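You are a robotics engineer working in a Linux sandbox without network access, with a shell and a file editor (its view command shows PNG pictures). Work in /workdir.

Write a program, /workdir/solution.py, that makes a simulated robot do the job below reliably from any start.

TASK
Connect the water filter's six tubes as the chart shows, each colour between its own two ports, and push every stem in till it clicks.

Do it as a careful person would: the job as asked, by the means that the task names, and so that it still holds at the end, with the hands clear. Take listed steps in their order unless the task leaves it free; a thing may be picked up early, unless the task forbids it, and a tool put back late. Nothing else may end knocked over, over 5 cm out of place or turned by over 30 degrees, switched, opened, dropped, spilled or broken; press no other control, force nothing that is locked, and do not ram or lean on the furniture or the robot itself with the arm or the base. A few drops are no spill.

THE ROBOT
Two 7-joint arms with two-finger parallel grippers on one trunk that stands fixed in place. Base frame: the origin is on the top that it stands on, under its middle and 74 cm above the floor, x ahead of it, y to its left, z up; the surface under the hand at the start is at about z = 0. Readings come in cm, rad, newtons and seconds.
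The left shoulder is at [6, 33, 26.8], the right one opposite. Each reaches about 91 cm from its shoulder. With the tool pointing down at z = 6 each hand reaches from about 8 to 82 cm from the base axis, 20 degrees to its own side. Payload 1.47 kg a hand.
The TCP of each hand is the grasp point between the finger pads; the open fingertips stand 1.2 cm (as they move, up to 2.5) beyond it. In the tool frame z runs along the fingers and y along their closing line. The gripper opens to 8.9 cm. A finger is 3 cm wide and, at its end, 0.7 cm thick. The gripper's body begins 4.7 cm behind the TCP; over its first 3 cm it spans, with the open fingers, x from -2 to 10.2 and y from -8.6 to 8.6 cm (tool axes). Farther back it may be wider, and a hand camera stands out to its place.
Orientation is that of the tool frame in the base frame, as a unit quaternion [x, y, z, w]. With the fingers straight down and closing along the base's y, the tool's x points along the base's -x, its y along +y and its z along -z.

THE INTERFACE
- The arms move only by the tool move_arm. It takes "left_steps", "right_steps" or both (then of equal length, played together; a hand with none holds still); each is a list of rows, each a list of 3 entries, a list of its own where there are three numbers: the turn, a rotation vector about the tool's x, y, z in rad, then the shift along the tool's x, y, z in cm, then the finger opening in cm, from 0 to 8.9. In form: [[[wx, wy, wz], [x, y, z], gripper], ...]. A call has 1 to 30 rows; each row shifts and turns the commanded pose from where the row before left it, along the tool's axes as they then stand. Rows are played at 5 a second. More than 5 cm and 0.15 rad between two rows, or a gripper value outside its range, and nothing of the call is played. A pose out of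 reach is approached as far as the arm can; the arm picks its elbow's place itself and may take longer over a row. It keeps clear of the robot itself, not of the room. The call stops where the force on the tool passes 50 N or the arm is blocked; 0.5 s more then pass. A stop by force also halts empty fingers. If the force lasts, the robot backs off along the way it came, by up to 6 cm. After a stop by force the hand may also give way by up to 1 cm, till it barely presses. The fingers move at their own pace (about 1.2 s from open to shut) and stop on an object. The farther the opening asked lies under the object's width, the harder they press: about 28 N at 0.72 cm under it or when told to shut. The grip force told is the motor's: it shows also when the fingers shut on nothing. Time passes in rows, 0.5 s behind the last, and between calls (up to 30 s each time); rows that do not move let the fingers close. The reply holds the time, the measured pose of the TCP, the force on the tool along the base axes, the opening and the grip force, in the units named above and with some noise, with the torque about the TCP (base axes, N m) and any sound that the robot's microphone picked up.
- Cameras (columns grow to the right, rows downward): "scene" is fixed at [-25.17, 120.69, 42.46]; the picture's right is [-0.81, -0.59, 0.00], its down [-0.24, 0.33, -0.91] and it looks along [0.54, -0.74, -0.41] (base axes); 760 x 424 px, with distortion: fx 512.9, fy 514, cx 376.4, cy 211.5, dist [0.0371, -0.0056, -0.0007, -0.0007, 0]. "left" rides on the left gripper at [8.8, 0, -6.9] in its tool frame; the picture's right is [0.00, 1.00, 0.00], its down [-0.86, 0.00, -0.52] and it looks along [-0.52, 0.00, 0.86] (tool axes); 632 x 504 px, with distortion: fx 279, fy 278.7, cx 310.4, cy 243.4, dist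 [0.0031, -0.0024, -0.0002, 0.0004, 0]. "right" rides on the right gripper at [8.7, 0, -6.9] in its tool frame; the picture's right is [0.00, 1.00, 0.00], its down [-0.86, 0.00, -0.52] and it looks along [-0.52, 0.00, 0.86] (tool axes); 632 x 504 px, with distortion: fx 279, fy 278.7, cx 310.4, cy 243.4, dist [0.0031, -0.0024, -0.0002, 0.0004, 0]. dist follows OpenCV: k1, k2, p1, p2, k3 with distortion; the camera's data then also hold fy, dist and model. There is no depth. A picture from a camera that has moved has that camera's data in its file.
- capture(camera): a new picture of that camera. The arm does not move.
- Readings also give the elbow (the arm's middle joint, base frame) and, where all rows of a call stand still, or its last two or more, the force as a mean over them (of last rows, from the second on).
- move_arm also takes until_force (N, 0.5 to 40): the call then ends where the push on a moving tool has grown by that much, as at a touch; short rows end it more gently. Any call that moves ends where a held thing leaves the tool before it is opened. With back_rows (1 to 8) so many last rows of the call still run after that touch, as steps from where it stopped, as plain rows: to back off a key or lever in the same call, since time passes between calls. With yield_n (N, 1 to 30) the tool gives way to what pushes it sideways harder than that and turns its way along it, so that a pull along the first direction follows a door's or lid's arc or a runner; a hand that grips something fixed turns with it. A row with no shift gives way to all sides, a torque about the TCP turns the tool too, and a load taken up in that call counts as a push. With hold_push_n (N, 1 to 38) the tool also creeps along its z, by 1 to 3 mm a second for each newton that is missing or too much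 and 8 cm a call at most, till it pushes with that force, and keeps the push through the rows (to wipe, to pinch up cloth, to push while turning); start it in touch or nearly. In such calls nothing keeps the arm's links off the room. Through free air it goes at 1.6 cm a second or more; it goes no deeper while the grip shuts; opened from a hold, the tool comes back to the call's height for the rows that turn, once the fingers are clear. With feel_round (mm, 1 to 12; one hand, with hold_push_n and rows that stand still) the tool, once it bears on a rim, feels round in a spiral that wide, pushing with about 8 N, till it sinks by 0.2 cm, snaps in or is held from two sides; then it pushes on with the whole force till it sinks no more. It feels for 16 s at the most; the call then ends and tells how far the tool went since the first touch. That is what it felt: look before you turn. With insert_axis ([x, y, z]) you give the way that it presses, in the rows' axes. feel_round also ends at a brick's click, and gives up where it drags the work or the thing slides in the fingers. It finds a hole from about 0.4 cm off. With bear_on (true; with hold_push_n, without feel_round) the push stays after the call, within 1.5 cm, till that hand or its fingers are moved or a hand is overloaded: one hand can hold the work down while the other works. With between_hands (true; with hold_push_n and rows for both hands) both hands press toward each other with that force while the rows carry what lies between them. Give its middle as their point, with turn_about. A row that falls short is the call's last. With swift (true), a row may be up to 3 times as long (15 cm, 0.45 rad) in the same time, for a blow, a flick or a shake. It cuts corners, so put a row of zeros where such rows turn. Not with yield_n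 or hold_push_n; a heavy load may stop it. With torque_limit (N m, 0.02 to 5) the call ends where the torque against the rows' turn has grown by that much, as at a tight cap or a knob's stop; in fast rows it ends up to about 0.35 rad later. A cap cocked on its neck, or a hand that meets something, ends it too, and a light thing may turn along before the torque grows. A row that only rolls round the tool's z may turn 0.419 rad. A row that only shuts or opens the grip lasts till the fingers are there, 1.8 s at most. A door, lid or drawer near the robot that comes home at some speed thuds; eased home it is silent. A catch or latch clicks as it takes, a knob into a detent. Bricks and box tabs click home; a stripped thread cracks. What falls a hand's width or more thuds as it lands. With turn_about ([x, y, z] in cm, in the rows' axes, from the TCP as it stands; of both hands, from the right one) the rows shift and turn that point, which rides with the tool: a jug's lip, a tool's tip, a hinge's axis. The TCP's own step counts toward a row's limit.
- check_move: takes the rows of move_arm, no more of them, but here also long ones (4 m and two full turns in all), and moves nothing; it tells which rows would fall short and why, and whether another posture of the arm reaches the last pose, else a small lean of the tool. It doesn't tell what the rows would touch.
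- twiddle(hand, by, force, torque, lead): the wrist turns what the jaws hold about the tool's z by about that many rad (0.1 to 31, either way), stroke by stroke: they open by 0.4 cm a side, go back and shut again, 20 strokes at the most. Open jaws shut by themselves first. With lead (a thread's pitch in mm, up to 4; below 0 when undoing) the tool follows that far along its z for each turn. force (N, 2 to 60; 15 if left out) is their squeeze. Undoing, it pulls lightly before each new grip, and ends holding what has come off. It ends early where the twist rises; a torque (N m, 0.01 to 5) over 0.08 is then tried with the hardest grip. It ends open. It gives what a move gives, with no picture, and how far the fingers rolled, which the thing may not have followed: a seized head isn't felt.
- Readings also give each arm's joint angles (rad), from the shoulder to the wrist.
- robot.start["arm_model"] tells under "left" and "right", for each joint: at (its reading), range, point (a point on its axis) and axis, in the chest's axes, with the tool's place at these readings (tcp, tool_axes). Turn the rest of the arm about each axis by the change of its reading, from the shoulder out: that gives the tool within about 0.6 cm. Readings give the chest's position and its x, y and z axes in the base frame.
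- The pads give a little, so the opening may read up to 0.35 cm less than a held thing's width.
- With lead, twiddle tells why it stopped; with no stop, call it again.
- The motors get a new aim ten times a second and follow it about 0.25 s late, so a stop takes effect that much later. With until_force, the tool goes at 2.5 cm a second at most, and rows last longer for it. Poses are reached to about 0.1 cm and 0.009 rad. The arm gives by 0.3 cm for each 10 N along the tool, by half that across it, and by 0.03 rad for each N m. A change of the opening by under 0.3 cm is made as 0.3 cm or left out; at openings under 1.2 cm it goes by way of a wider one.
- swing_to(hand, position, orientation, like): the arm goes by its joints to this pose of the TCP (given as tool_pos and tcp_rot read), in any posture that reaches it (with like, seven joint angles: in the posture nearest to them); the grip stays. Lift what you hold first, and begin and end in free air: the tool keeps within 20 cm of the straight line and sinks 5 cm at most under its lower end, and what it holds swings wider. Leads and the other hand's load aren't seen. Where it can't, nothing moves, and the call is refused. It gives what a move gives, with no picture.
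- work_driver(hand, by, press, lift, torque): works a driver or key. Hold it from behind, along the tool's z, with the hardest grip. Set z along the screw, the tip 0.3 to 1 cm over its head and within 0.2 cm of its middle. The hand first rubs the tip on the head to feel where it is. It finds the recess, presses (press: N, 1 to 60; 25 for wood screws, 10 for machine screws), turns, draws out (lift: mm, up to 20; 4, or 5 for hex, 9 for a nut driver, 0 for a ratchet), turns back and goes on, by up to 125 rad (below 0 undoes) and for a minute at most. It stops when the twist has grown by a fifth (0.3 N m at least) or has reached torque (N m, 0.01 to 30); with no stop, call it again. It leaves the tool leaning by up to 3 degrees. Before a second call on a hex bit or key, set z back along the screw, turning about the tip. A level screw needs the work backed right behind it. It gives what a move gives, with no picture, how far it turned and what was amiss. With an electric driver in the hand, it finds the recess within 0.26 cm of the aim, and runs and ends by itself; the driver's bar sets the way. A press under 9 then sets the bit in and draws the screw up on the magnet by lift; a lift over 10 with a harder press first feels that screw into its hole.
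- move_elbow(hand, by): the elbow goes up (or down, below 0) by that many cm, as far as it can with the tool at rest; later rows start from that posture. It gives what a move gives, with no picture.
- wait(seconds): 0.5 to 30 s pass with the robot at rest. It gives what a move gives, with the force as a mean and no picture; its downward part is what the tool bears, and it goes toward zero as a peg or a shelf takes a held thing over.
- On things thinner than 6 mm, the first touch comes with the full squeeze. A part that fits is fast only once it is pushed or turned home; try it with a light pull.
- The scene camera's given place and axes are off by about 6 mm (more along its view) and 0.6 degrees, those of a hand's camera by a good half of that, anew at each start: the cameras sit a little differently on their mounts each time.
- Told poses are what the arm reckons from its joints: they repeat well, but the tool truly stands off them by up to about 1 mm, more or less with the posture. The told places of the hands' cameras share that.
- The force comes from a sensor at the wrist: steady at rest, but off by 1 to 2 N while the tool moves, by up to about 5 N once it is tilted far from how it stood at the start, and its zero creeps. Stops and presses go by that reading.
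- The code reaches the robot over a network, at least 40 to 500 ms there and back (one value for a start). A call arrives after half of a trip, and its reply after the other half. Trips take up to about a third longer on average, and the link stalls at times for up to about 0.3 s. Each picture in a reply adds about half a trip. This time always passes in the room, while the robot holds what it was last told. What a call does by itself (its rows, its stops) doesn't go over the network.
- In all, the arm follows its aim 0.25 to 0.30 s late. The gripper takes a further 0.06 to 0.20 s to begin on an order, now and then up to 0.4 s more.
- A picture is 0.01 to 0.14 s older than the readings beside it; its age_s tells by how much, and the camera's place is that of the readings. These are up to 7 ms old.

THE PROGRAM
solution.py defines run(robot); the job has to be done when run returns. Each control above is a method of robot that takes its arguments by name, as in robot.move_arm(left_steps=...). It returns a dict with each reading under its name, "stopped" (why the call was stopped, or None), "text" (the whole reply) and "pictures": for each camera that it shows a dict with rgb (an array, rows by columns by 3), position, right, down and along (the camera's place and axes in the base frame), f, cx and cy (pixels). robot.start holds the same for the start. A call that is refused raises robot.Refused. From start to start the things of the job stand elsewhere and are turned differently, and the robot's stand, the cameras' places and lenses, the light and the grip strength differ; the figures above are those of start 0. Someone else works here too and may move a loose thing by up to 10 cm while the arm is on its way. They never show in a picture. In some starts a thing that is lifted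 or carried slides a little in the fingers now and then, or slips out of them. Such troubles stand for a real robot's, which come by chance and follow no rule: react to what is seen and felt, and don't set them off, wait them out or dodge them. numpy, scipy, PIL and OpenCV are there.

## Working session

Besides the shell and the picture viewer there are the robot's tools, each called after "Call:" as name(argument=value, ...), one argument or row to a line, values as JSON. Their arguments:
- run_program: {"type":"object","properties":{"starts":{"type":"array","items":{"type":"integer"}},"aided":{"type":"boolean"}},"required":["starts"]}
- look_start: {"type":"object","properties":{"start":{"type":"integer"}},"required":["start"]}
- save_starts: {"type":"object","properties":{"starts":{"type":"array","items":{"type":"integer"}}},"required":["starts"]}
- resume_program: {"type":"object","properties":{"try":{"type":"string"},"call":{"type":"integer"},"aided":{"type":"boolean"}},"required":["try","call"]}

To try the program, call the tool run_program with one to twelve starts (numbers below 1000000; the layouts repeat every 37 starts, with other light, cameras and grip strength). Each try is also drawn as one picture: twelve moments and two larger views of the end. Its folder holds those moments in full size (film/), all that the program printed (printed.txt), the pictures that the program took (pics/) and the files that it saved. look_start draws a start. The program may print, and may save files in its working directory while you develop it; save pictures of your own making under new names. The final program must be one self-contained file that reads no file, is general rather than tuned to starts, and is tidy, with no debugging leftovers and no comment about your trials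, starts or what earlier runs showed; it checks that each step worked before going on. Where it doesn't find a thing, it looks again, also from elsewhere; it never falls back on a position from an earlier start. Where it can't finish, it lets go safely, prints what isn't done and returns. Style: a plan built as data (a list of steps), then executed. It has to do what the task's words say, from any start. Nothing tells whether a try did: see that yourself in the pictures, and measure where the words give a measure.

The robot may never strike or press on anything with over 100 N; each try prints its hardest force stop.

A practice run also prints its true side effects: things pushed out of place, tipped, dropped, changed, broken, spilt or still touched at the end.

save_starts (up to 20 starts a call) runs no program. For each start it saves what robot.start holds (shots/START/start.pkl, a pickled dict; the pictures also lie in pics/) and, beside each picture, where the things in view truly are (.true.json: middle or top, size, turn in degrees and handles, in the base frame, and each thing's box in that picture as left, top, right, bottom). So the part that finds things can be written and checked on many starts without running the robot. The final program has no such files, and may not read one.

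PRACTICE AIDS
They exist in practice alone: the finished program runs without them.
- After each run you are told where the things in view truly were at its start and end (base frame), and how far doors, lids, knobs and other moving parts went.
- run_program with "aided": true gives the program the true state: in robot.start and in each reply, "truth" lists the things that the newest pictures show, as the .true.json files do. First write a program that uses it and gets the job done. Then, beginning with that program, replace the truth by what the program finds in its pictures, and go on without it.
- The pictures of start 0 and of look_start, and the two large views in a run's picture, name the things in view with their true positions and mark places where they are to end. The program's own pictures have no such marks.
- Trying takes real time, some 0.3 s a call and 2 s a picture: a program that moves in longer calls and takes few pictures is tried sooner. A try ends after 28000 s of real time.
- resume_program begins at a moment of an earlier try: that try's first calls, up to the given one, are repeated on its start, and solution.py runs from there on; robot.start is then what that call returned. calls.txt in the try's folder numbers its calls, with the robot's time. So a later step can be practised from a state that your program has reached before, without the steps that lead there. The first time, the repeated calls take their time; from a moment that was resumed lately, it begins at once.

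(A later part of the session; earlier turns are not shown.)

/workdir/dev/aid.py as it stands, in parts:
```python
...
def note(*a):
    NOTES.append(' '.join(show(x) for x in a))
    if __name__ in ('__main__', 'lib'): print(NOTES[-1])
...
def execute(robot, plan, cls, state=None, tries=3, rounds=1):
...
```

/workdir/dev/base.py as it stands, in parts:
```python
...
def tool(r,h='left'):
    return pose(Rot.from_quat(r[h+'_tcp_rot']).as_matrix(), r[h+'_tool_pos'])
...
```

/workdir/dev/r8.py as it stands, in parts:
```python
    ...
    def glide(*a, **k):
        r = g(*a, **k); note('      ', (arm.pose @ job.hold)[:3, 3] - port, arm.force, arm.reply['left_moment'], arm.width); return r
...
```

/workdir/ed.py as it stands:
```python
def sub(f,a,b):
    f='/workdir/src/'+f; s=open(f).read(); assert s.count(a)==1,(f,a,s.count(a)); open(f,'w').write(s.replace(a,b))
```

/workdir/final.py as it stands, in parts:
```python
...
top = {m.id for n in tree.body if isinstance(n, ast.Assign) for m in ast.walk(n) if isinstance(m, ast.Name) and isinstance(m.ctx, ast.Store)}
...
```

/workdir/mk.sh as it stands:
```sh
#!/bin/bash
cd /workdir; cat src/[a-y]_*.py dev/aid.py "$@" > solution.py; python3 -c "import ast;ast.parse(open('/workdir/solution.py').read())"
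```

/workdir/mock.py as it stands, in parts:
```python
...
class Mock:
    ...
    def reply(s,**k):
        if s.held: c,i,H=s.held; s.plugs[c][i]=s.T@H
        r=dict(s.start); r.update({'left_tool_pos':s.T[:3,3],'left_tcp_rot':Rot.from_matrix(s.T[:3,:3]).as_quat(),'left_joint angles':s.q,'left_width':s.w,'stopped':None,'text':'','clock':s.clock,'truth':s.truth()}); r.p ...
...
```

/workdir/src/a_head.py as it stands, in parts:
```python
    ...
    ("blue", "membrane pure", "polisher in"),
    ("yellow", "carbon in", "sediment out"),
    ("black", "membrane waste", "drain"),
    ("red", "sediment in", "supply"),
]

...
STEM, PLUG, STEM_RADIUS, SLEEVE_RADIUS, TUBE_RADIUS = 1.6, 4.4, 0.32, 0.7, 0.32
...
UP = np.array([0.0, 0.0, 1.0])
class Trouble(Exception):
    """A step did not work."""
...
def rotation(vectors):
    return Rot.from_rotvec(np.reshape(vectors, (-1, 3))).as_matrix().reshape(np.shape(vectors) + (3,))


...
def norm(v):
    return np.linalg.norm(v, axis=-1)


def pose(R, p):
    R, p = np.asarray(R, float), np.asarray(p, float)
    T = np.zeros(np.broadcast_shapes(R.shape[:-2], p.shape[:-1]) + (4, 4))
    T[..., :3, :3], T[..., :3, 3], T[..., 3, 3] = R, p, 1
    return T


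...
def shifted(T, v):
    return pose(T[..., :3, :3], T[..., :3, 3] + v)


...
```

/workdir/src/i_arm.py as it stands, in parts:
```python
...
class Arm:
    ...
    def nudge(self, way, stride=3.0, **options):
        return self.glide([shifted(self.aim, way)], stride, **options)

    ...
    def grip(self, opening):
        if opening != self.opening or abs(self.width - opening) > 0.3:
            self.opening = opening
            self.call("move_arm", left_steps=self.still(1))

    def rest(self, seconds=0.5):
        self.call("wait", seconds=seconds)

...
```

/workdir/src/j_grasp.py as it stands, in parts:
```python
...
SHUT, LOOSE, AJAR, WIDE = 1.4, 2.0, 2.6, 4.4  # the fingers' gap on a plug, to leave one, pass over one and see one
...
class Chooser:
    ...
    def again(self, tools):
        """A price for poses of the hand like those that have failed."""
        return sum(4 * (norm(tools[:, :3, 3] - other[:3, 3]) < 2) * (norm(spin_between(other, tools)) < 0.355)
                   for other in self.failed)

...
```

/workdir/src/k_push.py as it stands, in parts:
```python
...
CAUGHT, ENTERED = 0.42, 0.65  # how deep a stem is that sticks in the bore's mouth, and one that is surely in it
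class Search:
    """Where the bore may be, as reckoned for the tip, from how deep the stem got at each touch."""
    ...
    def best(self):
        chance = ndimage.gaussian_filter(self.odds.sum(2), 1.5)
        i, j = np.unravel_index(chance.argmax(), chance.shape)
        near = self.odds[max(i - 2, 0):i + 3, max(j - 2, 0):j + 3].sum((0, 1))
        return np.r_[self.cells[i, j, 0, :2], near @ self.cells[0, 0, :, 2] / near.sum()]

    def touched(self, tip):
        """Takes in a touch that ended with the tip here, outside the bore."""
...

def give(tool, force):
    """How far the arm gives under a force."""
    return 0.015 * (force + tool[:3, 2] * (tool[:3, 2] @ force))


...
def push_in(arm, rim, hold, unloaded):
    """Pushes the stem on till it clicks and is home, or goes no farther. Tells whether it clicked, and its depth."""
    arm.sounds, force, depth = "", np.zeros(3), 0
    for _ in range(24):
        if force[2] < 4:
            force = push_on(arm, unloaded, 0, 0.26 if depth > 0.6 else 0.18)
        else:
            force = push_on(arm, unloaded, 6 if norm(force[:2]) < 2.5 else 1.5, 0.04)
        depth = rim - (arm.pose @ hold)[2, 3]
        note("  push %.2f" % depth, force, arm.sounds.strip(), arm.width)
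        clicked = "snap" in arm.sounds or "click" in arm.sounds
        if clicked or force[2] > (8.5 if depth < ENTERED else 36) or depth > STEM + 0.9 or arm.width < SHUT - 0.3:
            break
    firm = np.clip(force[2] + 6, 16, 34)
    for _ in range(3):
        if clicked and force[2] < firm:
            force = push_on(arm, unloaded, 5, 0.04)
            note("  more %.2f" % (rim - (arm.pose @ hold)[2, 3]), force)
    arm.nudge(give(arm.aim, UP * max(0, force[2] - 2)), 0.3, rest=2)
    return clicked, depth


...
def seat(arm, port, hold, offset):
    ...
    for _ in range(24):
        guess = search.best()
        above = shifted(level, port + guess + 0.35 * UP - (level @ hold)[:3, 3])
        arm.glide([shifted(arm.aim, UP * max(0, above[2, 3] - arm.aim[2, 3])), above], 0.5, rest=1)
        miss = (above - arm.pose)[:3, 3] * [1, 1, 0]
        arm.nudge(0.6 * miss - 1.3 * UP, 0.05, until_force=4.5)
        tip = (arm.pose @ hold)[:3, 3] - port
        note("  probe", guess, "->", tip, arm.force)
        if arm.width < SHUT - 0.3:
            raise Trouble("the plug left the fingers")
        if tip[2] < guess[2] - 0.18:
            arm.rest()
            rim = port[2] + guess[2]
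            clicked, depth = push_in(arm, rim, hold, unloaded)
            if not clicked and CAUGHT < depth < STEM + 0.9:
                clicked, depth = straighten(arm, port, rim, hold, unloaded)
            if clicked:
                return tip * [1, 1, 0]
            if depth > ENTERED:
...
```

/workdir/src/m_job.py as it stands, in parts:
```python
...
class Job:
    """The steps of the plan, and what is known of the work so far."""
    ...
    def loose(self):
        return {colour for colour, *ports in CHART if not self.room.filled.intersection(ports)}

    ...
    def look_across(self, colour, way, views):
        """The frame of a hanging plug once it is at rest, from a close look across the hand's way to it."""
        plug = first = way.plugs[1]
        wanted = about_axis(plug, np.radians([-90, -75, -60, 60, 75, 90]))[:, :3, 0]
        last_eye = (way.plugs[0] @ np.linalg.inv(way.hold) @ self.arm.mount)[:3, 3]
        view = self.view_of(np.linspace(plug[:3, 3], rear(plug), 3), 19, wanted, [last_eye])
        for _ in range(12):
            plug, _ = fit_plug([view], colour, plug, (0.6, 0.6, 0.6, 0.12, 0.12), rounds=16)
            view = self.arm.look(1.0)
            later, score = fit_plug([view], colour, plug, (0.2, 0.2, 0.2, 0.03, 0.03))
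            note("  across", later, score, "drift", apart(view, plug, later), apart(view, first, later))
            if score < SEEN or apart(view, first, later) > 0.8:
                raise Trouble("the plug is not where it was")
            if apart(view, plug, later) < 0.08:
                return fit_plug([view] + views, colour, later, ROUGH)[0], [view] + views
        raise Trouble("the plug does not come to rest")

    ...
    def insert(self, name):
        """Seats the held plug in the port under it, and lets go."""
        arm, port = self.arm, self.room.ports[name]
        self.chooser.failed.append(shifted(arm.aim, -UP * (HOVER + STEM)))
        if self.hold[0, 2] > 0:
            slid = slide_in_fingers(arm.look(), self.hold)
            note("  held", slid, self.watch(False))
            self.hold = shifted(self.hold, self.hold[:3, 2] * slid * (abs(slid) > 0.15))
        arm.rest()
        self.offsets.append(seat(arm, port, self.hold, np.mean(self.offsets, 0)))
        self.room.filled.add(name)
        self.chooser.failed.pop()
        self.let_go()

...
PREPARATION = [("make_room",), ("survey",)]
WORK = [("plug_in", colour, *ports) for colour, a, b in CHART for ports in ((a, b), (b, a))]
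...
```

```bash
cd /workdir && cat src/h_room.py src/e_tubes.py
```

```text
# ---------------------------------------------------------------- what stands in the arm's way

# Boxes in the board's frame to keep out of: the parts and the chart of the work place next to this one.
WALL = 36
NEXT_BENCH = [((-13.5, -110, 0), (0, -45.8, 4.8)), ((-6, -110, 0), (12, -46.1, 9)), ((15, -110, 0), (45, -50.5, 29))]


def to_cylinder(radial, axial):
    return np.hypot(np.maximum(radial, 0), np.maximum(axial, 0)) + np.minimum(np.maximum(radial, axial), 0)


def arch(outlet, ends, ways, length, shares):
    """Points of tubes of this length that leave the outlet upward and come to these ends along these directions."""
    t, ends, ways = shares[:, None], ends[..., None, :], ways[..., None, :]
    pull = 0.686 * (length - 0.6 * norm(ends - outlet))[..., None]
    return ((1 - t) ** 3 * outlet + 3 * (1 - t) ** 2 * t * (outlet + pull * UP)
            + 3 * (1 - t) * t ** 2 * (ends - pull * ways) + t ** 3 * ends)


def reach_of(outlet, length, bend):
    """Points all over the room in which a tube may be that leaves the outlet upward and bends by up to this angle."""
    bends = np.linspace(0.05, bend, 7)[:, None, None, None]
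    along = np.linspace(0.1, 1, 10)[:, None, None] * bends
    ways = heading(np.radians(np.arange(0, 360, 20)))
    return outlet + (length + PLUG) / bends * (np.sin(along) * UP + (1 - np.cos(along)) * ways)


class Room:
    """The firm things round the board, and the tubes, which give way."""

    def __init__(self, board, chart):
        self.board, self.chart = board, chart
        self.ports = dict(zip(PORTS, port_points(board)))
        self.filled = set()
        self.tubes = {}

    def outlet(self, port):
        """Where the tube leaves a plug that sits in this port."""
        return self.ports[port] + UP * (PLUG - STEM)

    def distance(self, points):
        """How far the points are from anything firm."""
        local = place(np.linalg.inv(self.board), points)
        x, y, z = np.moveaxis(local, -1, 0)
        found = [z, WALL - x, to_box(local, (-BOARD_HALF[0], -BOARD_HALF[1], -1), (*BOARD_HALF, BOARD_TOP))]
        for middle, radius in CARTRIDGES:
            from_axis = np.hypot(y - middle, z - BOARD_TOP - 0.1 - radius)
            found.append(to_cylinder(from_axis - radius, np.abs(x) - CARTRIDGE_HALF))
        for name, (px, py) in PORTS.items():
            top = PORT_TOP + (PLUG - STEM) * (name in self.filled)
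            found.append(to_cylinder(np.hypot(x - px, y - py) - POST_RADIUS, z - top))
        half, on_chart = CHART_WIDTH / 2 + 0.5, place(np.linalg.inv(self.chart), points)
        found.append(to_box(on_chart, (-20, -half, -25), (CHART_HEIGHT + 0.5, half, 0.5)))
        found += [to_box(local, low, high) for low, high in NEXT_BENCH]
        trunk = [to_segment(points, 0 * UP, 70 * UP) - 3, to_box(points, (-12, -5, 0), (6, 5, 14))]
        return np.min(found + trunk, 0)

    def settled(self, plug):
        """The plug's frame, level and lying on the table or the board where it is seen to be nearly so."""
        middle, way = plug[:3, 3] - 3 * plug[:3, 2], plug[:3, 2]
        for floor in (0, BOARD_TOP):
            lying = middle * [1, 1, 0] + UP * (floor + SLEEVE_RADIUS)
            if abs(way[2]) < 0.12 and middle[2] < lying[2] + 0.3 and 0.6 < self.distance(lying[None])[0] < 0.75:
                way = unit(way * [1, 1, 0])
                return frame(lying + 3 * way, way, plug[:3, 0])
        return shifted(plug, UP * max(0, SLEEVE_RADIUS + 1.3 * abs(way[2]) - middle[2]))

    def brushing(self, middles, radii, tubes):
        """How deep balls reach into the given tubes, summed over the tubes."""
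        total = np.zeros(middles.shape[:-2])
        for line in tubes:
            gap = cKDTree(line).query(middles, distance_upper_bound=10)[0] - radii - TUBE_RADIUS
            total += np.clip(0.8 - gap.min(-1), 0, None)
        return total

    def others(self, colour):
        return [line for name, line in self.tubes.items() if name != colour]


class Planner:
    """Judges poses and paths of the hand, and finds postures for them."""

    def __init__(self, kinematics, room):
        self.kinematics, self.room = kinematics, room

    def hand_room(self, poses, width):
        """What the hand has to spare at each pose; the fingers may come closer to things than its body."""
        balls = hand_balls(width)
        gaps = self.room.distance(place(poses, balls[:, :3])) - balls[:, 3]
        return np.minimum(gaps[..., :FINGER_BALLS].min(-1), gaps[..., FINGER_BALLS:].min(-1) - 0.5)

    def hand_brushing(self, poses, width, tubes):
        balls = hand_balls(width)
        return self.room.brushing(place(poses, balls[:, :3]), balls[:, 3], tubes)

    def arm_room(self, q):
        """What the arm has to spare in each posture, from the room and from itself."""
        T, points, axes = self.kinematics.forward(q)
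        middles, radii = arm_balls(points, axes)
        spare = (self.room.distance(middles) - radii).min(-1)
        hand = hand_balls(3.0)[FINGER_BALLS - 2:]
        middles = np.concatenate([place(T, hand[:, :3]), middles[:, :2]], 1)
        radii = np.r_[hand[:, 3], radii[:2]]
        shoulder, pivot, elbow = points[:, None, 0], axes[:, None, 1], points[:, None, 2]
        for a, b, radius in ((shoulder * [1, 1, 0], shoulder, 7.5), (shoulder - 7 * pivot, shoulder + 7 * pivot, 7),
                             (shoulder, elbow, 7)):
            spare = np.minimum(spare, (to_segment(middles, a, b) - radius - radii).min(-1))
        return spare

    def arm_hides(self, q, sights):
        """The share of the lines of sight, each given as points along it, that pass through the arm."""
        shoulder, _, elbow, _, wrist = self.kinematics.forward(q[None])[1][0, :5]
        links = ((shoulder * [1, 1, 0], shoulder), (shoulder, elbow), (elbow, wrist))
        return np.mean(np.min([to_segment(sights, a, b).min(-1) for a, b in links], 0) < 7)

    def strain(self, q):
        """A price for postures near the joints' stops or near things, and for those that are hard to steer to:
        with a straight wrist or elbow, or with the wrist over the shoulder."""
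        slack, spare, points = self.kinematics.slack(q), self.arm_room(q), self.kinematics.forward(q)[1]
        price = (6 * np.maximum(0.6 - slack, 0) ** 2 + 0.05 * np.maximum(4 - spare, 0) ** 2
                 + 6 * np.maximum(0.4 - np.abs(q[:, 5]), 0) + 3 * np.maximum(0.8 - q[:, 3], 0) + (q[:, 5] < 0)
                 + 0.8 * np.maximum(16 - norm(points[:, 5, :2] - points[:, 0, :2]), 0))
        return np.where((slack < 0.2) | (spare < 0.5), np.inf, price)

    def postures(self, paths, near, lead=0):
        """For each path of poses: the best postures along it and their price.

        They are sought at the pose numbered lead, and followed from there to both ends.
        """
        seeds = self.kinematics.seeds(paths[:, lead])
        seeds = np.concatenate([seeds, np.tile(near, (len(paths), 1, 1))], 1)
        owner = np.repeat(np.arange(len(paths)), seeds.shape[1])
        q, reached = self.kinematics.solve(paths[owner, lead], seeds.reshape(-1, 7))
        price = np.where(reached, self.strain(q), np.inf)
        track = np.repeat(q[:, None], paths.shape[1], 1)
        steps = [(k, k - 1) for k in range(lead + 1, paths.shape[1])] + [(k, k + 1) for k in range(lead - 1, -1, -1)]
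        for k, before in steps:
            live = np.flatnonzero(np.isfinite(price))
            if len(live) == 0:
                break
            q, reached = self.kinematics.solve(paths[owner[live], k], track[live, before], rounds=8, ease=0.15)
            smooth = np.abs(q - track[live, before]).max(1) < 0.9
            price[live] = np.where(reached & smooth, np.maximum(price[live], self.strain(q)), np.inf)
            track[live, k] = q
        price = (price + 0.06 * np.abs(track[:, 0] - near).sum(1)).reshape(len(paths), -1)
        best = price.argmin(1) + np.arange(len(paths)) * seeds.shape[1]
        return track[best], price.min(1)

    def ranked(self, paths, prices, near, lead=0, batch=40):
        """Yields (price, number, postures) of the paths that the arm can follow, roughly cheapest first."""
        order = [k for k in np.argsort(prices) if np.isfinite(prices[k])]
        found = []
        while order or found:
            if order and (not found or prices[order[0]] < found[0][0] - 0.5):
                some, order = order[:batch], order[batch:]
                tracks, strains = self.postures(paths[some], near, lead)
                found += [(prices[k] + s, k, t) for k, s, t in zip(some, strains, tracks) if np.isfinite(s)]
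                found.sort(key=lambda entry: entry[:2])
            else:
                yield found.pop(0)

    def swing_price(self, a, b, width, tubes, lowest):
        """A price for going straight from posture a to b by the joints."""
        q = np.linspace(a, b, int(np.abs(b - a).max() / 0.07) + 2)
        poses = self.kinematics.forward(q)[0]
        for spare, wanted in ((self.hand_room(poses, width), 3), (self.arm_room(q), 2), (poses[:, 2, 3] - lowest, 0)):
            if spare.min() < min(wanted, *(end - 0.2 * abs(end) - 0.1 for end in spare[[0, -1]])):
                return np.inf
        brushing = self.hand_brushing(poses, width + 2, tubes)
        return np.abs(b - a).max() + 10 * max(0, brushing.max() - max(brushing[0], brushing[-1]))

    def route(self, a, b, width, tubes, lowest=0.0):
        """Postures to pass through from a to b, b last, or None."""
        direct = self.swing_price(a, b, width, tubes, lowest)
        if direct < np.abs(b - a).max() + 0.5:
            return [b]
        ends = []
        for q in (a, b):
            here = self.kinematics.forward(q[None])[0][0]
            moves = [UP * 8, UP * 16, UP * 26, UP * 8 - 8 * here[:3, 2], UP * 20 - 5 * here[:3, 2],
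                     UP * 15 + [8, 8, 0]]
            lifted, reached = self.kinematics.solve(shifted(here, np.array(moves)), np.tile(q, (len(moves), 1)), 20)
            ends.append([q] + list(lifted[reached]))
        away = [self.swing_price(a, q, width, tubes, lowest) for q in ends[0]]
        back = [self.swing_price(q, b, width, tubes, lowest) for q in ends[1]]
        best = (direct, [b])
        for p, first in zip(ends[0], away):
            for q, last in zip(ends[1], back):
                high = (p + q) / 2
                high[1:4] = -0.5, 0, 1.6
                for middle in ([], [high]):
                    stops = [p, *middle, q]
                    if first + last + np.abs(np.diff(stops, axis=0)).max(1).sum() < best[0]:
                        price = first + last + sum(self.swing_price(u, v, width, tubes, lowest)
                                                   for u, v in zip(stops, stops[1:]))
                        if price < best[0]:
                            best = (price, [s for s in stops if s is not a and s is not b] + [b])
        return best[1] if np.isfinite(best[0]) else None




# ---------------------------------------------------------------- finding tubes and plugs

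UNSEEN = 0.2                              # what a part counts that a picture can't show
SEEN, CLEAR = 0.32, 0.45                  # the scores from which on a plug counts as seen, and as clearly seen
FAINT, LIKELY, CERTAIN = 0.3, 0.46, 0.54  # the like for a whole tube
ROUGH = (0.4, 0.4, 0.4, 0.15, 0.15)       # how far a plug may be from a first guess

# A loose tube: how well it is seen, those of its plugs that are seen, its course and the pictures that show it.
Sighting = namedtuple("Sighting", "merit plugs line views")


def contrast(view, a, b):
    """How unlike the picture is at two sets of pixels, from 0 to 1."""
    difference = np.sqrt(np.square(sample(view.tone, a) - sample(view.tone, b)).sum(-1))
    return difference / (difference + 0.25)


def tube_evidence(view, colour, middles, ways):
    """How much it looks as if a tube passed through these points along these directions."""
    centre, _ = view.project(middles)
    behind, ahead = view.project(middles - 0.4 * ways)[0], view.project(middles + 0.4 * ways)[0]
    normal = unit(ahead - behind)[:, ::-1] * [-1, 1]
    edge = view.project(middles + TUBE_RADIUS * unit(np.cross(ways, middles - view.eye)))[0] - centre
    edge = normal * np.abs((edge * normal).sum(1, keepdims=True))
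    flank = 1.2 * edge + 1.6 * normal
    stands_out = np.sqrt(contrast(view, centre, centre + flank) * contrast(view, centre, centre - flank))
    outlined = (view.edges(centre + edge, normal) + view.edges(centre - edge, normal)) / 2
    evidence = sample(view.likeness(colour), centre) * stands_out * outlined * (1 - contrast(view, behind, ahead))
    return np.where(view.shows(centre), evidence, UNSEEN)


# Points of a plug's outline: place along it, place across it, how far a slanting view moves the point
# along it, the outline's outward normal (along, across), weight, and whether it belongs to the stem.
OUTLINE = np.array(
    [(s, side * STEM_RADIUS, 0, 0, side, 0.7, 1) for s in (-0.25, -0.6, -0.95) for side in (-1, 1)]
    + [(s, side * 0.68, 0, 0, side, 1.0, 0) for s in (-1.9, -2.5, -3.1, -3.75) for side in (-1, 1)]
    + [(s, side * TUBE_RADIUS, 0, 0, side, 0.6, 0) for s in (-4.9, -5.5) for side in (-1, 1)]
    + [(0, side * 0.1, 0.28, 1, 0, 0.7, 1) for side in (-1, 1)]
    + [(-STEM, side * 0.48, 0.48, 1, 0, 1.2, 0) for side in (-1, 1)]
    + [(-4.25, side * 0.53, -0.3, -0.7, side * 0.7, 0.6, 0) for side in (-1, 1)])


def plug_outline(view, tips, ways, blur):
    """For each point of the plugs' outlines: its pixel, one well inside, and how clear an edge is seen there."""
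    along, aside, slant, out_along, out_aside = OUTLINE.T[:5, :, None]
    rays = unit(tips - 2.2 * ways - view.eye)
    sides, facing = unit(np.cross(ways, rays))[:, None], (ways * rays).sum(1)[:, None, None]
    axis = tips[:, None] + (along + slant * np.abs(facing)) * ways[:, None]
    outline, depth = view.project(axis + aside * sides)
    forward = np.cross(rays[:, None], sides)
    normal = unit(view.project(axis + aside * sides + 0.1 * (out_along * forward + out_aside * sides))[0] - outline)
    inner = outline - normal * np.minimum(blur, 0.3 * view.focus[0] / depth)[..., None]
    deep = view.project(axis + 0.4 * aside * sides - 0.35 * out_along * ways[:, None])[0]
    return outline, deep, np.sqrt(contrast(view, inner, outline + blur * normal)) * view.edges(outline, normal)


def plug_evidence(view, colour, tips, ways, blur):
    """How well the picture shows plugs with these tips and directions, judged blur pixels off their outline."""
    outline, deep, edges = plug_outline(view, tips, ways, blur)
    weight, stem = OUTLINE.T[5:]
    like = np.where(stem, sample(view.likeness("stem"), deep), sample(view.likeness(colour), deep))
    return np.where(view.shows(outline), (0.15 + 0.85 * like) * edges, UNSEEN) @ weight / weight.sum()


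def plug_score(views, colour, tips, ways, blur):
    """The evidence of all the pictures, the near ones counting more; it is nothing under the table."""
    seen = [np.log(0.05 + plug_evidence(view, colour, tips, ways, blur)) for view in views]
    seen = np.exp(np.average(seen, 0, [1 / norm(view.eye - tips.mean(0)) for view in views])) - 0.05
    heights = tips[:, 2:] - ways[:, 2:] * [STEM, PLUG] - SLEEVE_RADIUS
    return seen - np.interp(heights, (-2, -0.05, 0, 2), (0.5, 0, 0, 0.015)).sum(1)


def fit_plug(views, colour, plug, reach, rounds=14, count=160):
    """The best plug frame near the given one, and its score.

    reach tells how far to look: along the frame's three axes, then in tilts toward its x and its y.
    """
    random = np.random.default_rng(0)
    mean, spread = np.zeros(5), np.diag(np.square(reach))
    for blur in np.geomspace(2.6, 1.1, rounds):
        tried = random.multivariate_normal(mean, spread, count, method="cholesky")
        tried[0] = mean
        ways = unit(np.c_[tried[:, 3:], np.ones(count)]) @ plug[:3, :3].T
        tips = place(plug, tried[:, :3] - 2.5 * UP) + 2.5 * ways
        scores = plug_score(views, colour, tips, ways, blur)
        best = tried[np.argsort(0.002 * np.square(tried / reach).sum(1) - scores)[:count // 8]]
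        spread = 0.3 * spread + 0.7 * (best - mean).T @ (best - mean) / len(best) + 1e-9 * np.eye(5)
        mean = best.mean(0)
    return frame(tips[0], ways[0], plug[:3, 0]), scores[0]


def shown_by(view, colour, plug):
    """How well one picture shows a plug at this frame."""
    return plug_evidence(view, colour, plug[None, :3, 3], plug[None, :3, 2], 1.4)[0]


def apart(view, a, b):
    """How far apart the sleeves of two plugs are, across the line of sight."""
    a, b = (plug[:3, 3] - 3 * plug[:3, 2] - view.eye for plug in (a, b))
    return angle_between(a, b) * norm(a)


def slide_in_fingers(view, hold):
    """How far the held plug is seen to have slid forward along its axis."""
    plug, tried = view.tool @ hold, level_grid((-1.5, -0.1), (1.2, 0.1), 0.05, 0).reshape(-1, 3)[:, ::-1]
    edges = plug_outline(view, place(plug, tried), np.tile(plug[:3, 2], (len(tried), 1)), 1.4)[2]
    clear_of_pads = np.abs(OUTLINE[:, 1]) < 0.6
    scores = np.average(edges, 1, OUTLINE[:, 5] * clear_of_pads) - 0.05 * np.abs(tried[:, 2])
    return tried[scores.argmax(), 2] if scores.max() > 0.42 else 0.0


def trace(views, colour, room, start, way, length, sag=0.0, beam=220):
    """The likeliest courses of a tube from a point on, best first, and how well each is seen."""
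    bends = np.array([(0, 0)] + [(r * np.cos(a), r * np.sin(a)) for r, shift in ((0.11, 0), (0.25, 0.5), (0.45, 0))
                                 for a in (np.arange(6) + shift) * np.pi / 3])
    lines, ways, totals = start[None, None], way[None], np.zeros(1)
    for _ in range(int(round(length))):
        first, second = across(ways)
        new = unit(ways[:, None] + bends[:, :1] * first[:, None] + bends[:, 1:] * second[:, None]).reshape(-1, 3)
        parent = np.repeat(np.arange(len(ways)), len(bends))
        points = lines[parent, -1] + new * length / round(length)
        seen = np.mean([np.log(0.08 + tube_evidence(view, colour, points, new)) for view in views], 0)
        total = totals[parent] + seen - 5 * np.tile((bends ** 2).sum(1), len(ways)) - sag * points[:, 2]
        order = np.argsort(-total)[:4 * beam]
        total[order] += 2 * np.clip(room.distance(points[order]) - 0.1, -1, 0)
        order = order[np.argsort(-total[order])]
        cells = np.round(points[order] / 0.3 + new[order]) @ [1, 1e3, 1e6]
        keep = order[np.sort(np.unique(cells, return_index=True)[1])[:beam]]
        lines, ways, totals = np.concatenate([lines[parent[keep]], points[keep, None]], 1), new[keep], total[keep]
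    return lines, np.exp(totals / round(length))


def plug_at_end(views, colour, lines, seen):
    """The plug that ends one of these courses of a tube: its frame, its score and the course."""
    ways = unit(lines[:, -1] - lines[:, -3])
    slides = np.arange(-1.2, 1.3, 0.4)
    tips = lines[:, -1, None] + (PLUG - 2.0 + slides[:, None]) * ways[:, None]
    scores = plug_score(views, colour, tips.reshape(-1, 3), np.repeat(ways, len(slides), 0), 2.2)
    scores = scores.reshape(len(lines), -1)
    i, j = np.unravel_index((scores * seen[:, None] ** 2).argmax(), scores.shape)
    plug, score = fit_plug(views, colour, frame(tips[i, j], ways[i], across(ways[i])[0]), ROUGH)
    return plug, score, np.r_[lines[i, :-2], np.linspace(rear(plug), plug[:3, 3], 5)], seen[i]


def plug_candidates(views, colour, room):
    """Rough frames of what may be a plug of this colour, best first."""
    blobs = []
    for view in views:
        like, scale = view.likeness(colour), view.focus[0] / view.eye[2]
        inner, outer = (cv2.GaussianBlur(like, (0, 0), size * scale) for size in (0.5, 1.3))
        blobs.append((inner - outer) * view.open)
    middles, heights = [], np.r_[0.7, np.arange(1.3, 15, 0.5)]
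    for view, blob in zip(views, blobs):
        rows, columns = np.nonzero((blob == ndimage.maximum_filter(blob, 7)) & (blob > 0.17))
        if len(rows):
            rays = view.rays(np.c_[columns, rows])
            points = view.eye + rays[:, None] * ((heights - view.eye[2]) / np.minimum(rays[:, 2:], -0.2))[..., None]
            pixels = [other.project(points)[0] for other in views]
            agree = np.mean([np.where(v.shows(p), sample(b, p), 0.1) for v, b, p in zip(views, blobs, pixels)], 0)
            agree = agree - 0.004 * heights - (room.distance(points) < 0.2)
            best = agree.argmax(1)
            middles += [(agree[k, h], *points[k, h]) for k, h in enumerate(best) if agree[k, h] > 0.1]
    if not middles:
        return []
    middles = np.array(sorted(middles, reverse=True)[:40])[:, 1:]
    ways = unit(np.concatenate([heading(np.radians(np.arange(0, 360, step))) + rise * UP
                                for rise, step in ((0, 12), (0.5, 20), (-0.5, 20), (1.3, 30), (-1.3, 30))]))
    tips = middles[:, None] + 3.0 * ways
    scores = plug_score(views, colour, tips.reshape(-1, 3), np.tile(ways, (len(middles), 1)), 2.2)
    scores = scores.reshape(len(middles), -1)
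    found = []
    for i in np.argsort(-scores.max(1)):
        j = scores[i].argmax()
        if all(np.linalg.norm(tips[i, j] - other[:3, 3]) > 2 for other in found):
            found.append(frame(tips[i, j], ways[j], UP))
    return found


def reversed_plug(plug):
    """The plug with its sleeve in the same place and its stem at the other end."""
    return frame(plug[:3, 3] - (PLUG + STEM) * plug[:3, 2], -plug[:3, 2], plug[:3, 0])


def find_tube(views, colour, room):
    """The best sighting of a loose tube; it has no plugs if there is none."""

    def far_end(plug):
        courses = trace(views, colour, room, rear(plug), -plug[:3, 2], LENGTHS[colour] + 1.6, sag=0.02, beam=120)
        return plug_at_end(views, colour, *courses)

    fits = [fit_plug(views, colour, guess, ROUGH, rounds=10, count=96)
            for rough in plug_candidates(views, colour, room)[:6] for guess in (rough, reversed_plug(rough))]
    best = Sighting(FAINT, [], None, views)
    for plug, score in sorted(fits, key=lambda fit: -fit[1])[:6]:
        if score < SEEN or best.merit > CERTAIN:
            break
        other, other_score, line, seen = far_end(plug)
        if other_score > score + 0.08:
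            plug, score = other, other_score
            other, other_score, line, seen = far_end(plug)
        merit = (score * max(other_score, UNSEEN) * seen ** 2) ** 0.25
        note("    candidate", colour, plug, score, other_score, seen, merit)
        if merit > best.merit:
            plugs = [room.settled(p) for p, s in ((plug, score), (other, other_score)) if s > max(SEEN, 0.7 * score)]
            best = Sighting(merit, plugs, resampled(np.r_[[plug[:3, 3]], line], 0.5), views)
    return best


def sits_home(views, colour, port):
    """Whether the pictures show neither the port's empty bore nor a plug that stands proud of it."""
    heights = np.r_[np.arange(-0.3, 0.35, 0.1), np.arange(0.6, STEM, 0.1)]
    tips, sleeve = port + UP * (heights[:, None] - STEM), OUTLINE[:, 5] * (1 - OUTLINE[:, 6])
    scores = np.zeros(len(heights))
    for view in views:
        _, deep, edges = plug_outline(view, tips, np.tile(-UP, (len(tips), 1)), 1.4)
        scores += np.average(sample(view.likeness(colour), deep) * edges * view.shows(deep), 1, sleeve)
    proud = scores[heights > 0.5].max() > 1.15 * scores[heights < 0.5].max()
    return not proud and all(find_bore(view, port, 0.3) is None for view in views)
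```

```bash
cd /workdir && export OMP_NUM_THREADS=1 OPENBLAS_NUM_THREADS=1 && rm -rf src_old5 && cp -r src src_old5 && python3 - <<'E'
from ed import sub
sub('a_head.py','''    ("yellow", "carbon in", "sediment out"),
    ("black", "membrane waste", "drain"),
''','''    ("black", "membrane waste", "drain"),
    ("yellow", "sediment out", "carbon in"),
''')
sub('k_push.py','''def give(tool, force):''','''def check_seating(arm):
    if arm.width < SHUT - 0.1:
        raise Trouble("the plug is slipping out of the fingers")


def give(tool, force):''')
sub('k_push.py','''        clicked = "snap" in arm.sounds or "click" in arm.sounds
        if clicked or force[2] > (8.5 if depth < ENTERED else 36) or depth > STEM + 0.9 or arm.width < SHUT - 0.3:
            break
''','''        clicked = "snap" in arm.sounds or "click" in arm.sounds
        if clicked or force[2] > (8.5 if depth < ENTERED else 36) or depth > STEM + 0.9:
            break
        if depth > STEM - 0.25 and force[2] < 2:
            raise Trouble("the stem went down beside the port")
        check_seating(arm)
''')
sub('k_push.py','''    for _ in range(24):
        guess''','''    for _ in range(12):
        guess''')
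sub('k_push.py','''        if arm.width < SHUT - 0.3:
            raise Trouble("the plug left the fingers")
''','''        check_seating(arm)
''')
E
cat dev/aid.py; grep -n "" runs/027_start313/printed.txt | head -40
```

```text
import pickle, time, traceback, os, copy
np.set_printoptions(precision=2, suppress=True, linewidth=220)
def az(v): return int(round(np.degrees(np.arctan2(v[1], v[0]))))
def show(a):
    if isinstance(a, np.ndarray) and a.shape == (4, 4):
        return '<%s z az%d pol%d x az%d>' % (np.round(a[:3, 3], 2), az(a[:3, 2]), np.degrees(angle_between(a[:3, 2], UP)), az(a[:3, 0]))
    if isinstance(a, (float, np.floating)): return '%.2f' % a
    return str(a)
NOTES = []
def note(*a):
    NOTES.append(' '.join(show(x) for x in a))
    if __name__ in ('__main__', 'lib'): print(NOTES[-1])
class Spy:
    def __init__(s, robot, first=0):
        s.robot, s.start, s.Refused, s.n, s.log, s.truth = robot, robot.start, robot.Refused, first, [], {}
        s.known = {}; s.tag = ''; s.take(robot.start)
    def take(s, r):
        new = {}
        for t in r.get('truth') or []: new.setdefault(t['name'], []).append(t)
        s.truth = new
        for k, v in new.items():
            if len(v) == 2: s.known[k] = v; s.known[k.replace('stem plug', 'tube')] = new.get(k.replace('stem plug', 'tube'))
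    def __getattr__(s, name):
        def call(**k):
            s.n += 1
            try: r = getattr(s.robot, name)(**k)
            except s.Refused as e:
                note('REFUSED', s.n, name, e); raise
            s.take(r); s.log.append((s.n, name, dict(k, tag=s.tag), {a: b for a, b in r.items() if a != 'pictures'}, {c: {a: b for a, b in p.items() if a != 'rgb'} for c, p in (r.get('pictures') or {}).items()}))
            if r.get('stopped') and 'until_force' not in k: note('STOPPED', s.n, name, r['stopped'])
            if r.get('heard'): note('HEARD', s.n, r['heard'])
            return r
        return call
def true_plugs(truth, colour):
    out = []
    if colour + ' tube' not in truth: return out
    ends = np.array(truth[colour + ' tube'][0]['corners'])
    for p in truth.get(colour + ' stem plug', []):
        c = np.array(p['centre']); e = ends[np.argmin(np.abs(np.linalg.norm(ends - c, axis=1) - 2))]; d = unit(c - e)
        t, y = np.radians(p['tilt']), np.radians(p['yaw'] - 90)
        cands = [np.sin(t) * heading(np.array(y)) * a + np.cos(t) * UP * b for a in (1, -1) for b in (1, -1)]
        best = min(cands, key=lambda v: angle_between(v, d))
        if angle_between(best, d) < np.radians(5): d = best
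        out.append(frame(c + 2.2 * d, d, across(d)[0]))
    return out
class Aided(Job):
    def tagged(name):
        def f(s, *a, **k):
            old = s.arm.robot.tag; s.arm.robot.tag = name + ' ' + ' '.join(x for x in a if isinstance(x, str)); c0 = s.arm.reply['clock']
            try: return getattr(Job, name)(s, *a, **k)
            finally: s.arm.robot.tag = old; note('    [%s %.0f-%.0f]' % (name, c0, s.arm.reply['clock']))
        return f
    find_loose, find_free, look_across, take, insert, inspect = map(tagged, ('find_loose', 'find_free', 'look_across', 'take', 'insert', 'inspect'))
    def watch(s, picture=True):
        if picture: s.arm.robot.capture(camera='left')
        P = true_plugs(s.arm.robot.truth, s.held); t = 'w %.2f' % s.arm.width
        if not P: return t
        want = s.arm.pose @ s.hold; p = min(P, key=lambda p: np.linalg.norm(p[:3, 3] - want[:3, 3]))
        return '  TRUE in hand tip %s ang %s %s' % ((p[:3, 3] - want[:3, 3]) @ want[:3, :3], np.degrees(p[:3, 2] @ want[:3, :2]), t)
class Pk(pickle.Pickler):
    def persistent_id(s, o): return o.__name__ if isinstance(o, type) and globals().get(o.__name__) is o and o.__module__ == Job.__module__ else None
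class Upk(pickle.Unpickler):
    def persistent_load(s, n): return globals().get(n, Aided)
def start_number(robot):
    return next((n for n, f in pickle.load(open('/workdir/dev/fs.pkl', 'rb')).items() if f == list(robot.start['right_tool_pos']) + list(robot.start['left_tool_pos'])), -1)
def execute(robot, plan, cls, state=None, tries=3, rounds=1):
    spy = Spy(robot); t0 = time.time(); troubles = []
    if state:
        job, spy.n, spy.known = Upk(open(state, 'rb')).load(); job.arm.robot = spy; job.__class__ = cls
    else: job = cls(spy)
    def save():
        job.arm.robot = None; reply = job.arm.reply; job.arm.reply = {a: b for a, b in reply.items() if a != 'pictures'}
        v = job.arm.view
        if v is not None: job.arm.view = w = copy.copy(v); w.rgb = w.tone = None; w.maps = {}
        Pk(open('state%d.pkl' % spy.n, 'wb')).dump((job, spy.n, spy.known)); job.arm.robot = spy; job.arm.view = v
        pickle.dump(spy.log, open('log.pkl', 'wb')); open('notes.txt', 'w').write('\n'.join(NOTES) + '\n')
    try:
        for i, (step, *args) in enumerate(plan + WORK * (rounds - 1)):
            if i >= len(plan) and (i - len(plan)) % len(WORK) == 0 and not job.undone(): break
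            if step == 'plug_in' and args[1] in job.room.filled: continue
            for k in range(tries):
                note('==', step, *args, 'at call', spy.n, 'clock', job.arm.reply['clock'], 'real', time.time() - t0)
                try: getattr(job, step)(*args); save(); break
                except Trouble as e:
                    note('TROUBLE', spy.n, e); troubles.append('%s: %s' % ('/'.join(map(str, args[:2])), e)); job.recover(); save()
        print('filled', len(job.room.filled), 'clock', job.arm.reply['clock'], troubles)
    except Exception:
        note(traceback.format_exc()); print(step, args, traceback.format_exc().strip().split('\n')[-1], troubles)
    finally:
        pickle.dump(spy.log, open('log.pkl', 'wb')); open('notes.txt', 'w').write('\n'.join(NOTES) + '\n')
1:plug_in white polisher out faucet - the stem did not click
2:plug_in white polisher out faucet - there is no room for the fingers
3:plug_in white polisher out faucet - the tube is not in the fingers as it should be
4:plug_in white polisher out faucet - the tube is not in the fingers as it should be
5:plug_in white faucet polisher out - the tube is not in the fingers as it should be
6:plug_in white faucet polisher out - the plug is not where it was
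7:plug_in white faucet polisher out - the plug is not where it was
8:plug_in white faucet polisher out - there is no room for the fingers
9:plug_in white polisher out faucet - the tube is not in the fingers as it should be
10:plug_in white polisher out faucet - the tube is not in the fingers as it should be
11:plug_in white polisher out faucet - the plug is not where it was
12:plug_in white polisher out faucet - there is no way to take the tube
13:plug_in white faucet polisher out - the tube is not in the fingers as it should be
14:plug_in white faucet polisher out - the tube is not in the fingers as it should be
15:plug_in white faucet polisher out - the plug is not where it was
16:plug_in white faucet polisher out - the tube is not in the fingers as it should be
17:plug_in white polisher out faucet - the tube is not in the fingers as it should be
18:plug_in white polisher out faucet - the plug is not where it was
19:plug_in white polisher out faucet - there is no way to take the tube
20:plug_in white polisher out faucet - there is no way to take the tube
21:plug_in white faucet polisher out - the plug is not where it was
22:plug_in white faucet polisher out - the tube is not seen
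23:plug_in white faucet polisher out - there is no way to take the tube
24:plug_in white faucet polisher out - the plug is not where it was
25:Not done: the white tube is not plugged into polisher out.
26:Not done: the white tube is not plugged into faucet.
```

```bash
cd /workdir && export OMP_NUM_THREADS=1 OPENBLAS_NUM_THREADS=1 && python3 - <<'E'
s=open('src/k_push.py').read()
head=s[:s.index('def check_seating')]
body='''def give(tool, force):
    """How far the arm gives under a force."""
    return 0.015 * (force + tool[:3, 2] * (tool[:3, 2] @ force))


class Seating:
    """Puts the plug in the fingers into the port under it. Heights count from the port's top."""

    def __init__(self, arm, port, hold):
        self.arm, self.port, self.hold = arm, port, hold
        self.unloaded, self.gap = arm.force, arm.width

    tip = property(lambda self: (self.arm.pose @ self.hold)[:3, 3] - self.port)
    load = property(lambda self: self.arm.force - self.unloaded)

    def check_grip(self):
        if self.arm.width < self.gap - 0.075:
            raise Trouble("the plug is slipping out of the fingers")

    def push_on(self, more, farther):
        """One step down, by so much more force and so much farther, that also eases the force from the side."""
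        aside = self.load * [1, 1, 0]
        aside *= 1.2 * min(1, 6 / max(norm(aside), 1))
        self.arm.nudge(give(self.arm.aim, aside - more * UP) - farther * UP, 0.16, rest=2)
        return self.load

    def push_in(self, rim):
        """Pushes the stem on till it is home or goes no farther. Tells whether it clicked, and its depth."""
        arm = self.arm
        arm.sounds, force, depth = "", np.zeros(3), 0
        for _ in range(24):
            if force[2] < 4:
                force = self.push_on(0, 0.26 if depth > 0.6 else 0.18)
            else:
                force = self.push_on(6 if norm(force[:2]) < 2.5 else 1.5, 0.04)
            depth = rim - self.tip[2]
            note("  push %.2f" % depth, force, arm.sounds.strip(), arm.width)
            clicked = "snap" in arm.sounds or "click" in arm.sounds
            if clicked or force[2] > (8.5 if depth < ENTERED else 36) or depth > STEM + 0.9:
                break
            if depth > STEM - 0.25 and force[2] < 2:
                raise Trouble("the stem went down beside the port")
            self.check_grip()
        firm = np.clip(force[2] + 6, 16, 34)
        for _ in range(3):
            if clicked and force[2] < firm:
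                force = self.push_on(5, 0.04)
                note("  more %.2f" % (rim - self.tip[2]), force)
        arm.nudge(give(arm.aim, UP * max(0, force[2] - 2)), 0.3, rest=2)
        return clicked, depth

    def straighten(self, rim):
        """Tilts a plug that sticks askew one way and the other, and pushes again. Tells what push_in tells."""
        arm = self.arm
        side, pivot = (arm.pose @ self.hold)[:3, :2].T
        askew = -np.sign(self.tip @ side)
        for tilt in (-0.11 * askew, 0.22 * askew):
            arm.nudge(UP * max(0, rim - 0.7 - self.tip[2]), 0.3)
            R = rotation(tilt * pivot)
            arm.glide([pose(R, self.port - R @ self.port) @ arm.aim], 0.3, 0.04, rest=2)
            note("  tilt", tilt, self.load)
            clicked, depth = self.push_in(rim)
            if clicked or depth > STEM + 0.9:
                break
        return clicked, depth

    def seat(self, offset):
        """Touches the port lightly, here and there, till the stem sinks in, and pushes it home.

        The search begins at the offset from where the port should be. Tells the offset at which the stem went in.
        """
        arm, level = self.arm, self.arm.aim
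        side, start = (level @ self.hold)[:3, [0, 3]].T
        search = Search(offset, 0.08 ** 2 * np.eye(3) + 0.12 ** 2 * np.outer(side, side))
        for _ in range(12):
            guess = search.best()
            above = shifted(level, self.port + guess + 0.35 * UP - start)
            arm.glide([shifted(arm.aim, UP * max(0, above[2, 3] - arm.aim[2, 3])), above], 0.5, rest=1)
            miss = (above - arm.pose)[:3, 3] * [1, 1, 0]
            arm.nudge(0.6 * miss - 1.3 * UP, 0.05, until_force=4.5)
            tip = self.tip
            note("  probe", guess, "->", tip, arm.force)
            self.check_grip()
            if tip[2] < guess[2] - 0.18:
                arm.rest()
                clicked, depth = self.push_in(guess[2])
                if not clicked and CAUGHT < depth < STEM + 0.9:
                    clicked, depth = self.straighten(guess[2])
                if clicked:
                    return tip * [1, 1, 0]
                if depth > ENTERED:
                    raise Trouble("the stem did not click")
            search.touched(tip)
        raise Trouble("the bore was not found")
'''
open('src/k_push.py','w').write(head+body)
from ed import sub
sub('m_job.py','seat(arm, port, self.hold, np.mean(self.offsets, 0))','Seating(arm, port, self.hold).seat(np.mean(self.offsets, 0))')
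E
cat > dev/r9.py <<'E'
class Dropper(Aided):
    dropped = set()
    def carry(s, way, first, last):
        if s.held in s.loose() and s.held not in s.dropped and last == -1:
            s.dropped = s.dropped | {s.held}
            k = int(abs(s.arm.reply['clock']) * 100) % 4
            Job.carry(s, way, 1, 1 + k); s.arm.rest(1.0)
            note('DROP', s.held, k, s.arm.pose @ s.hold)
            s.arm.grip(2.2); s.arm.rest(1.0); s.arm.grip(0); s.check_grip()
            first = 1 + k
        Job.carry(s, way, first, last)
def run(robot):
    execute(robot, PREPARATION + WORK[:-3], Dropper, tries=5, rounds=1)
E
python3 final.py; ./mk.sh dev/r9.py
```

```text
unused top set()
undefined set()
lines 1831 long []
```

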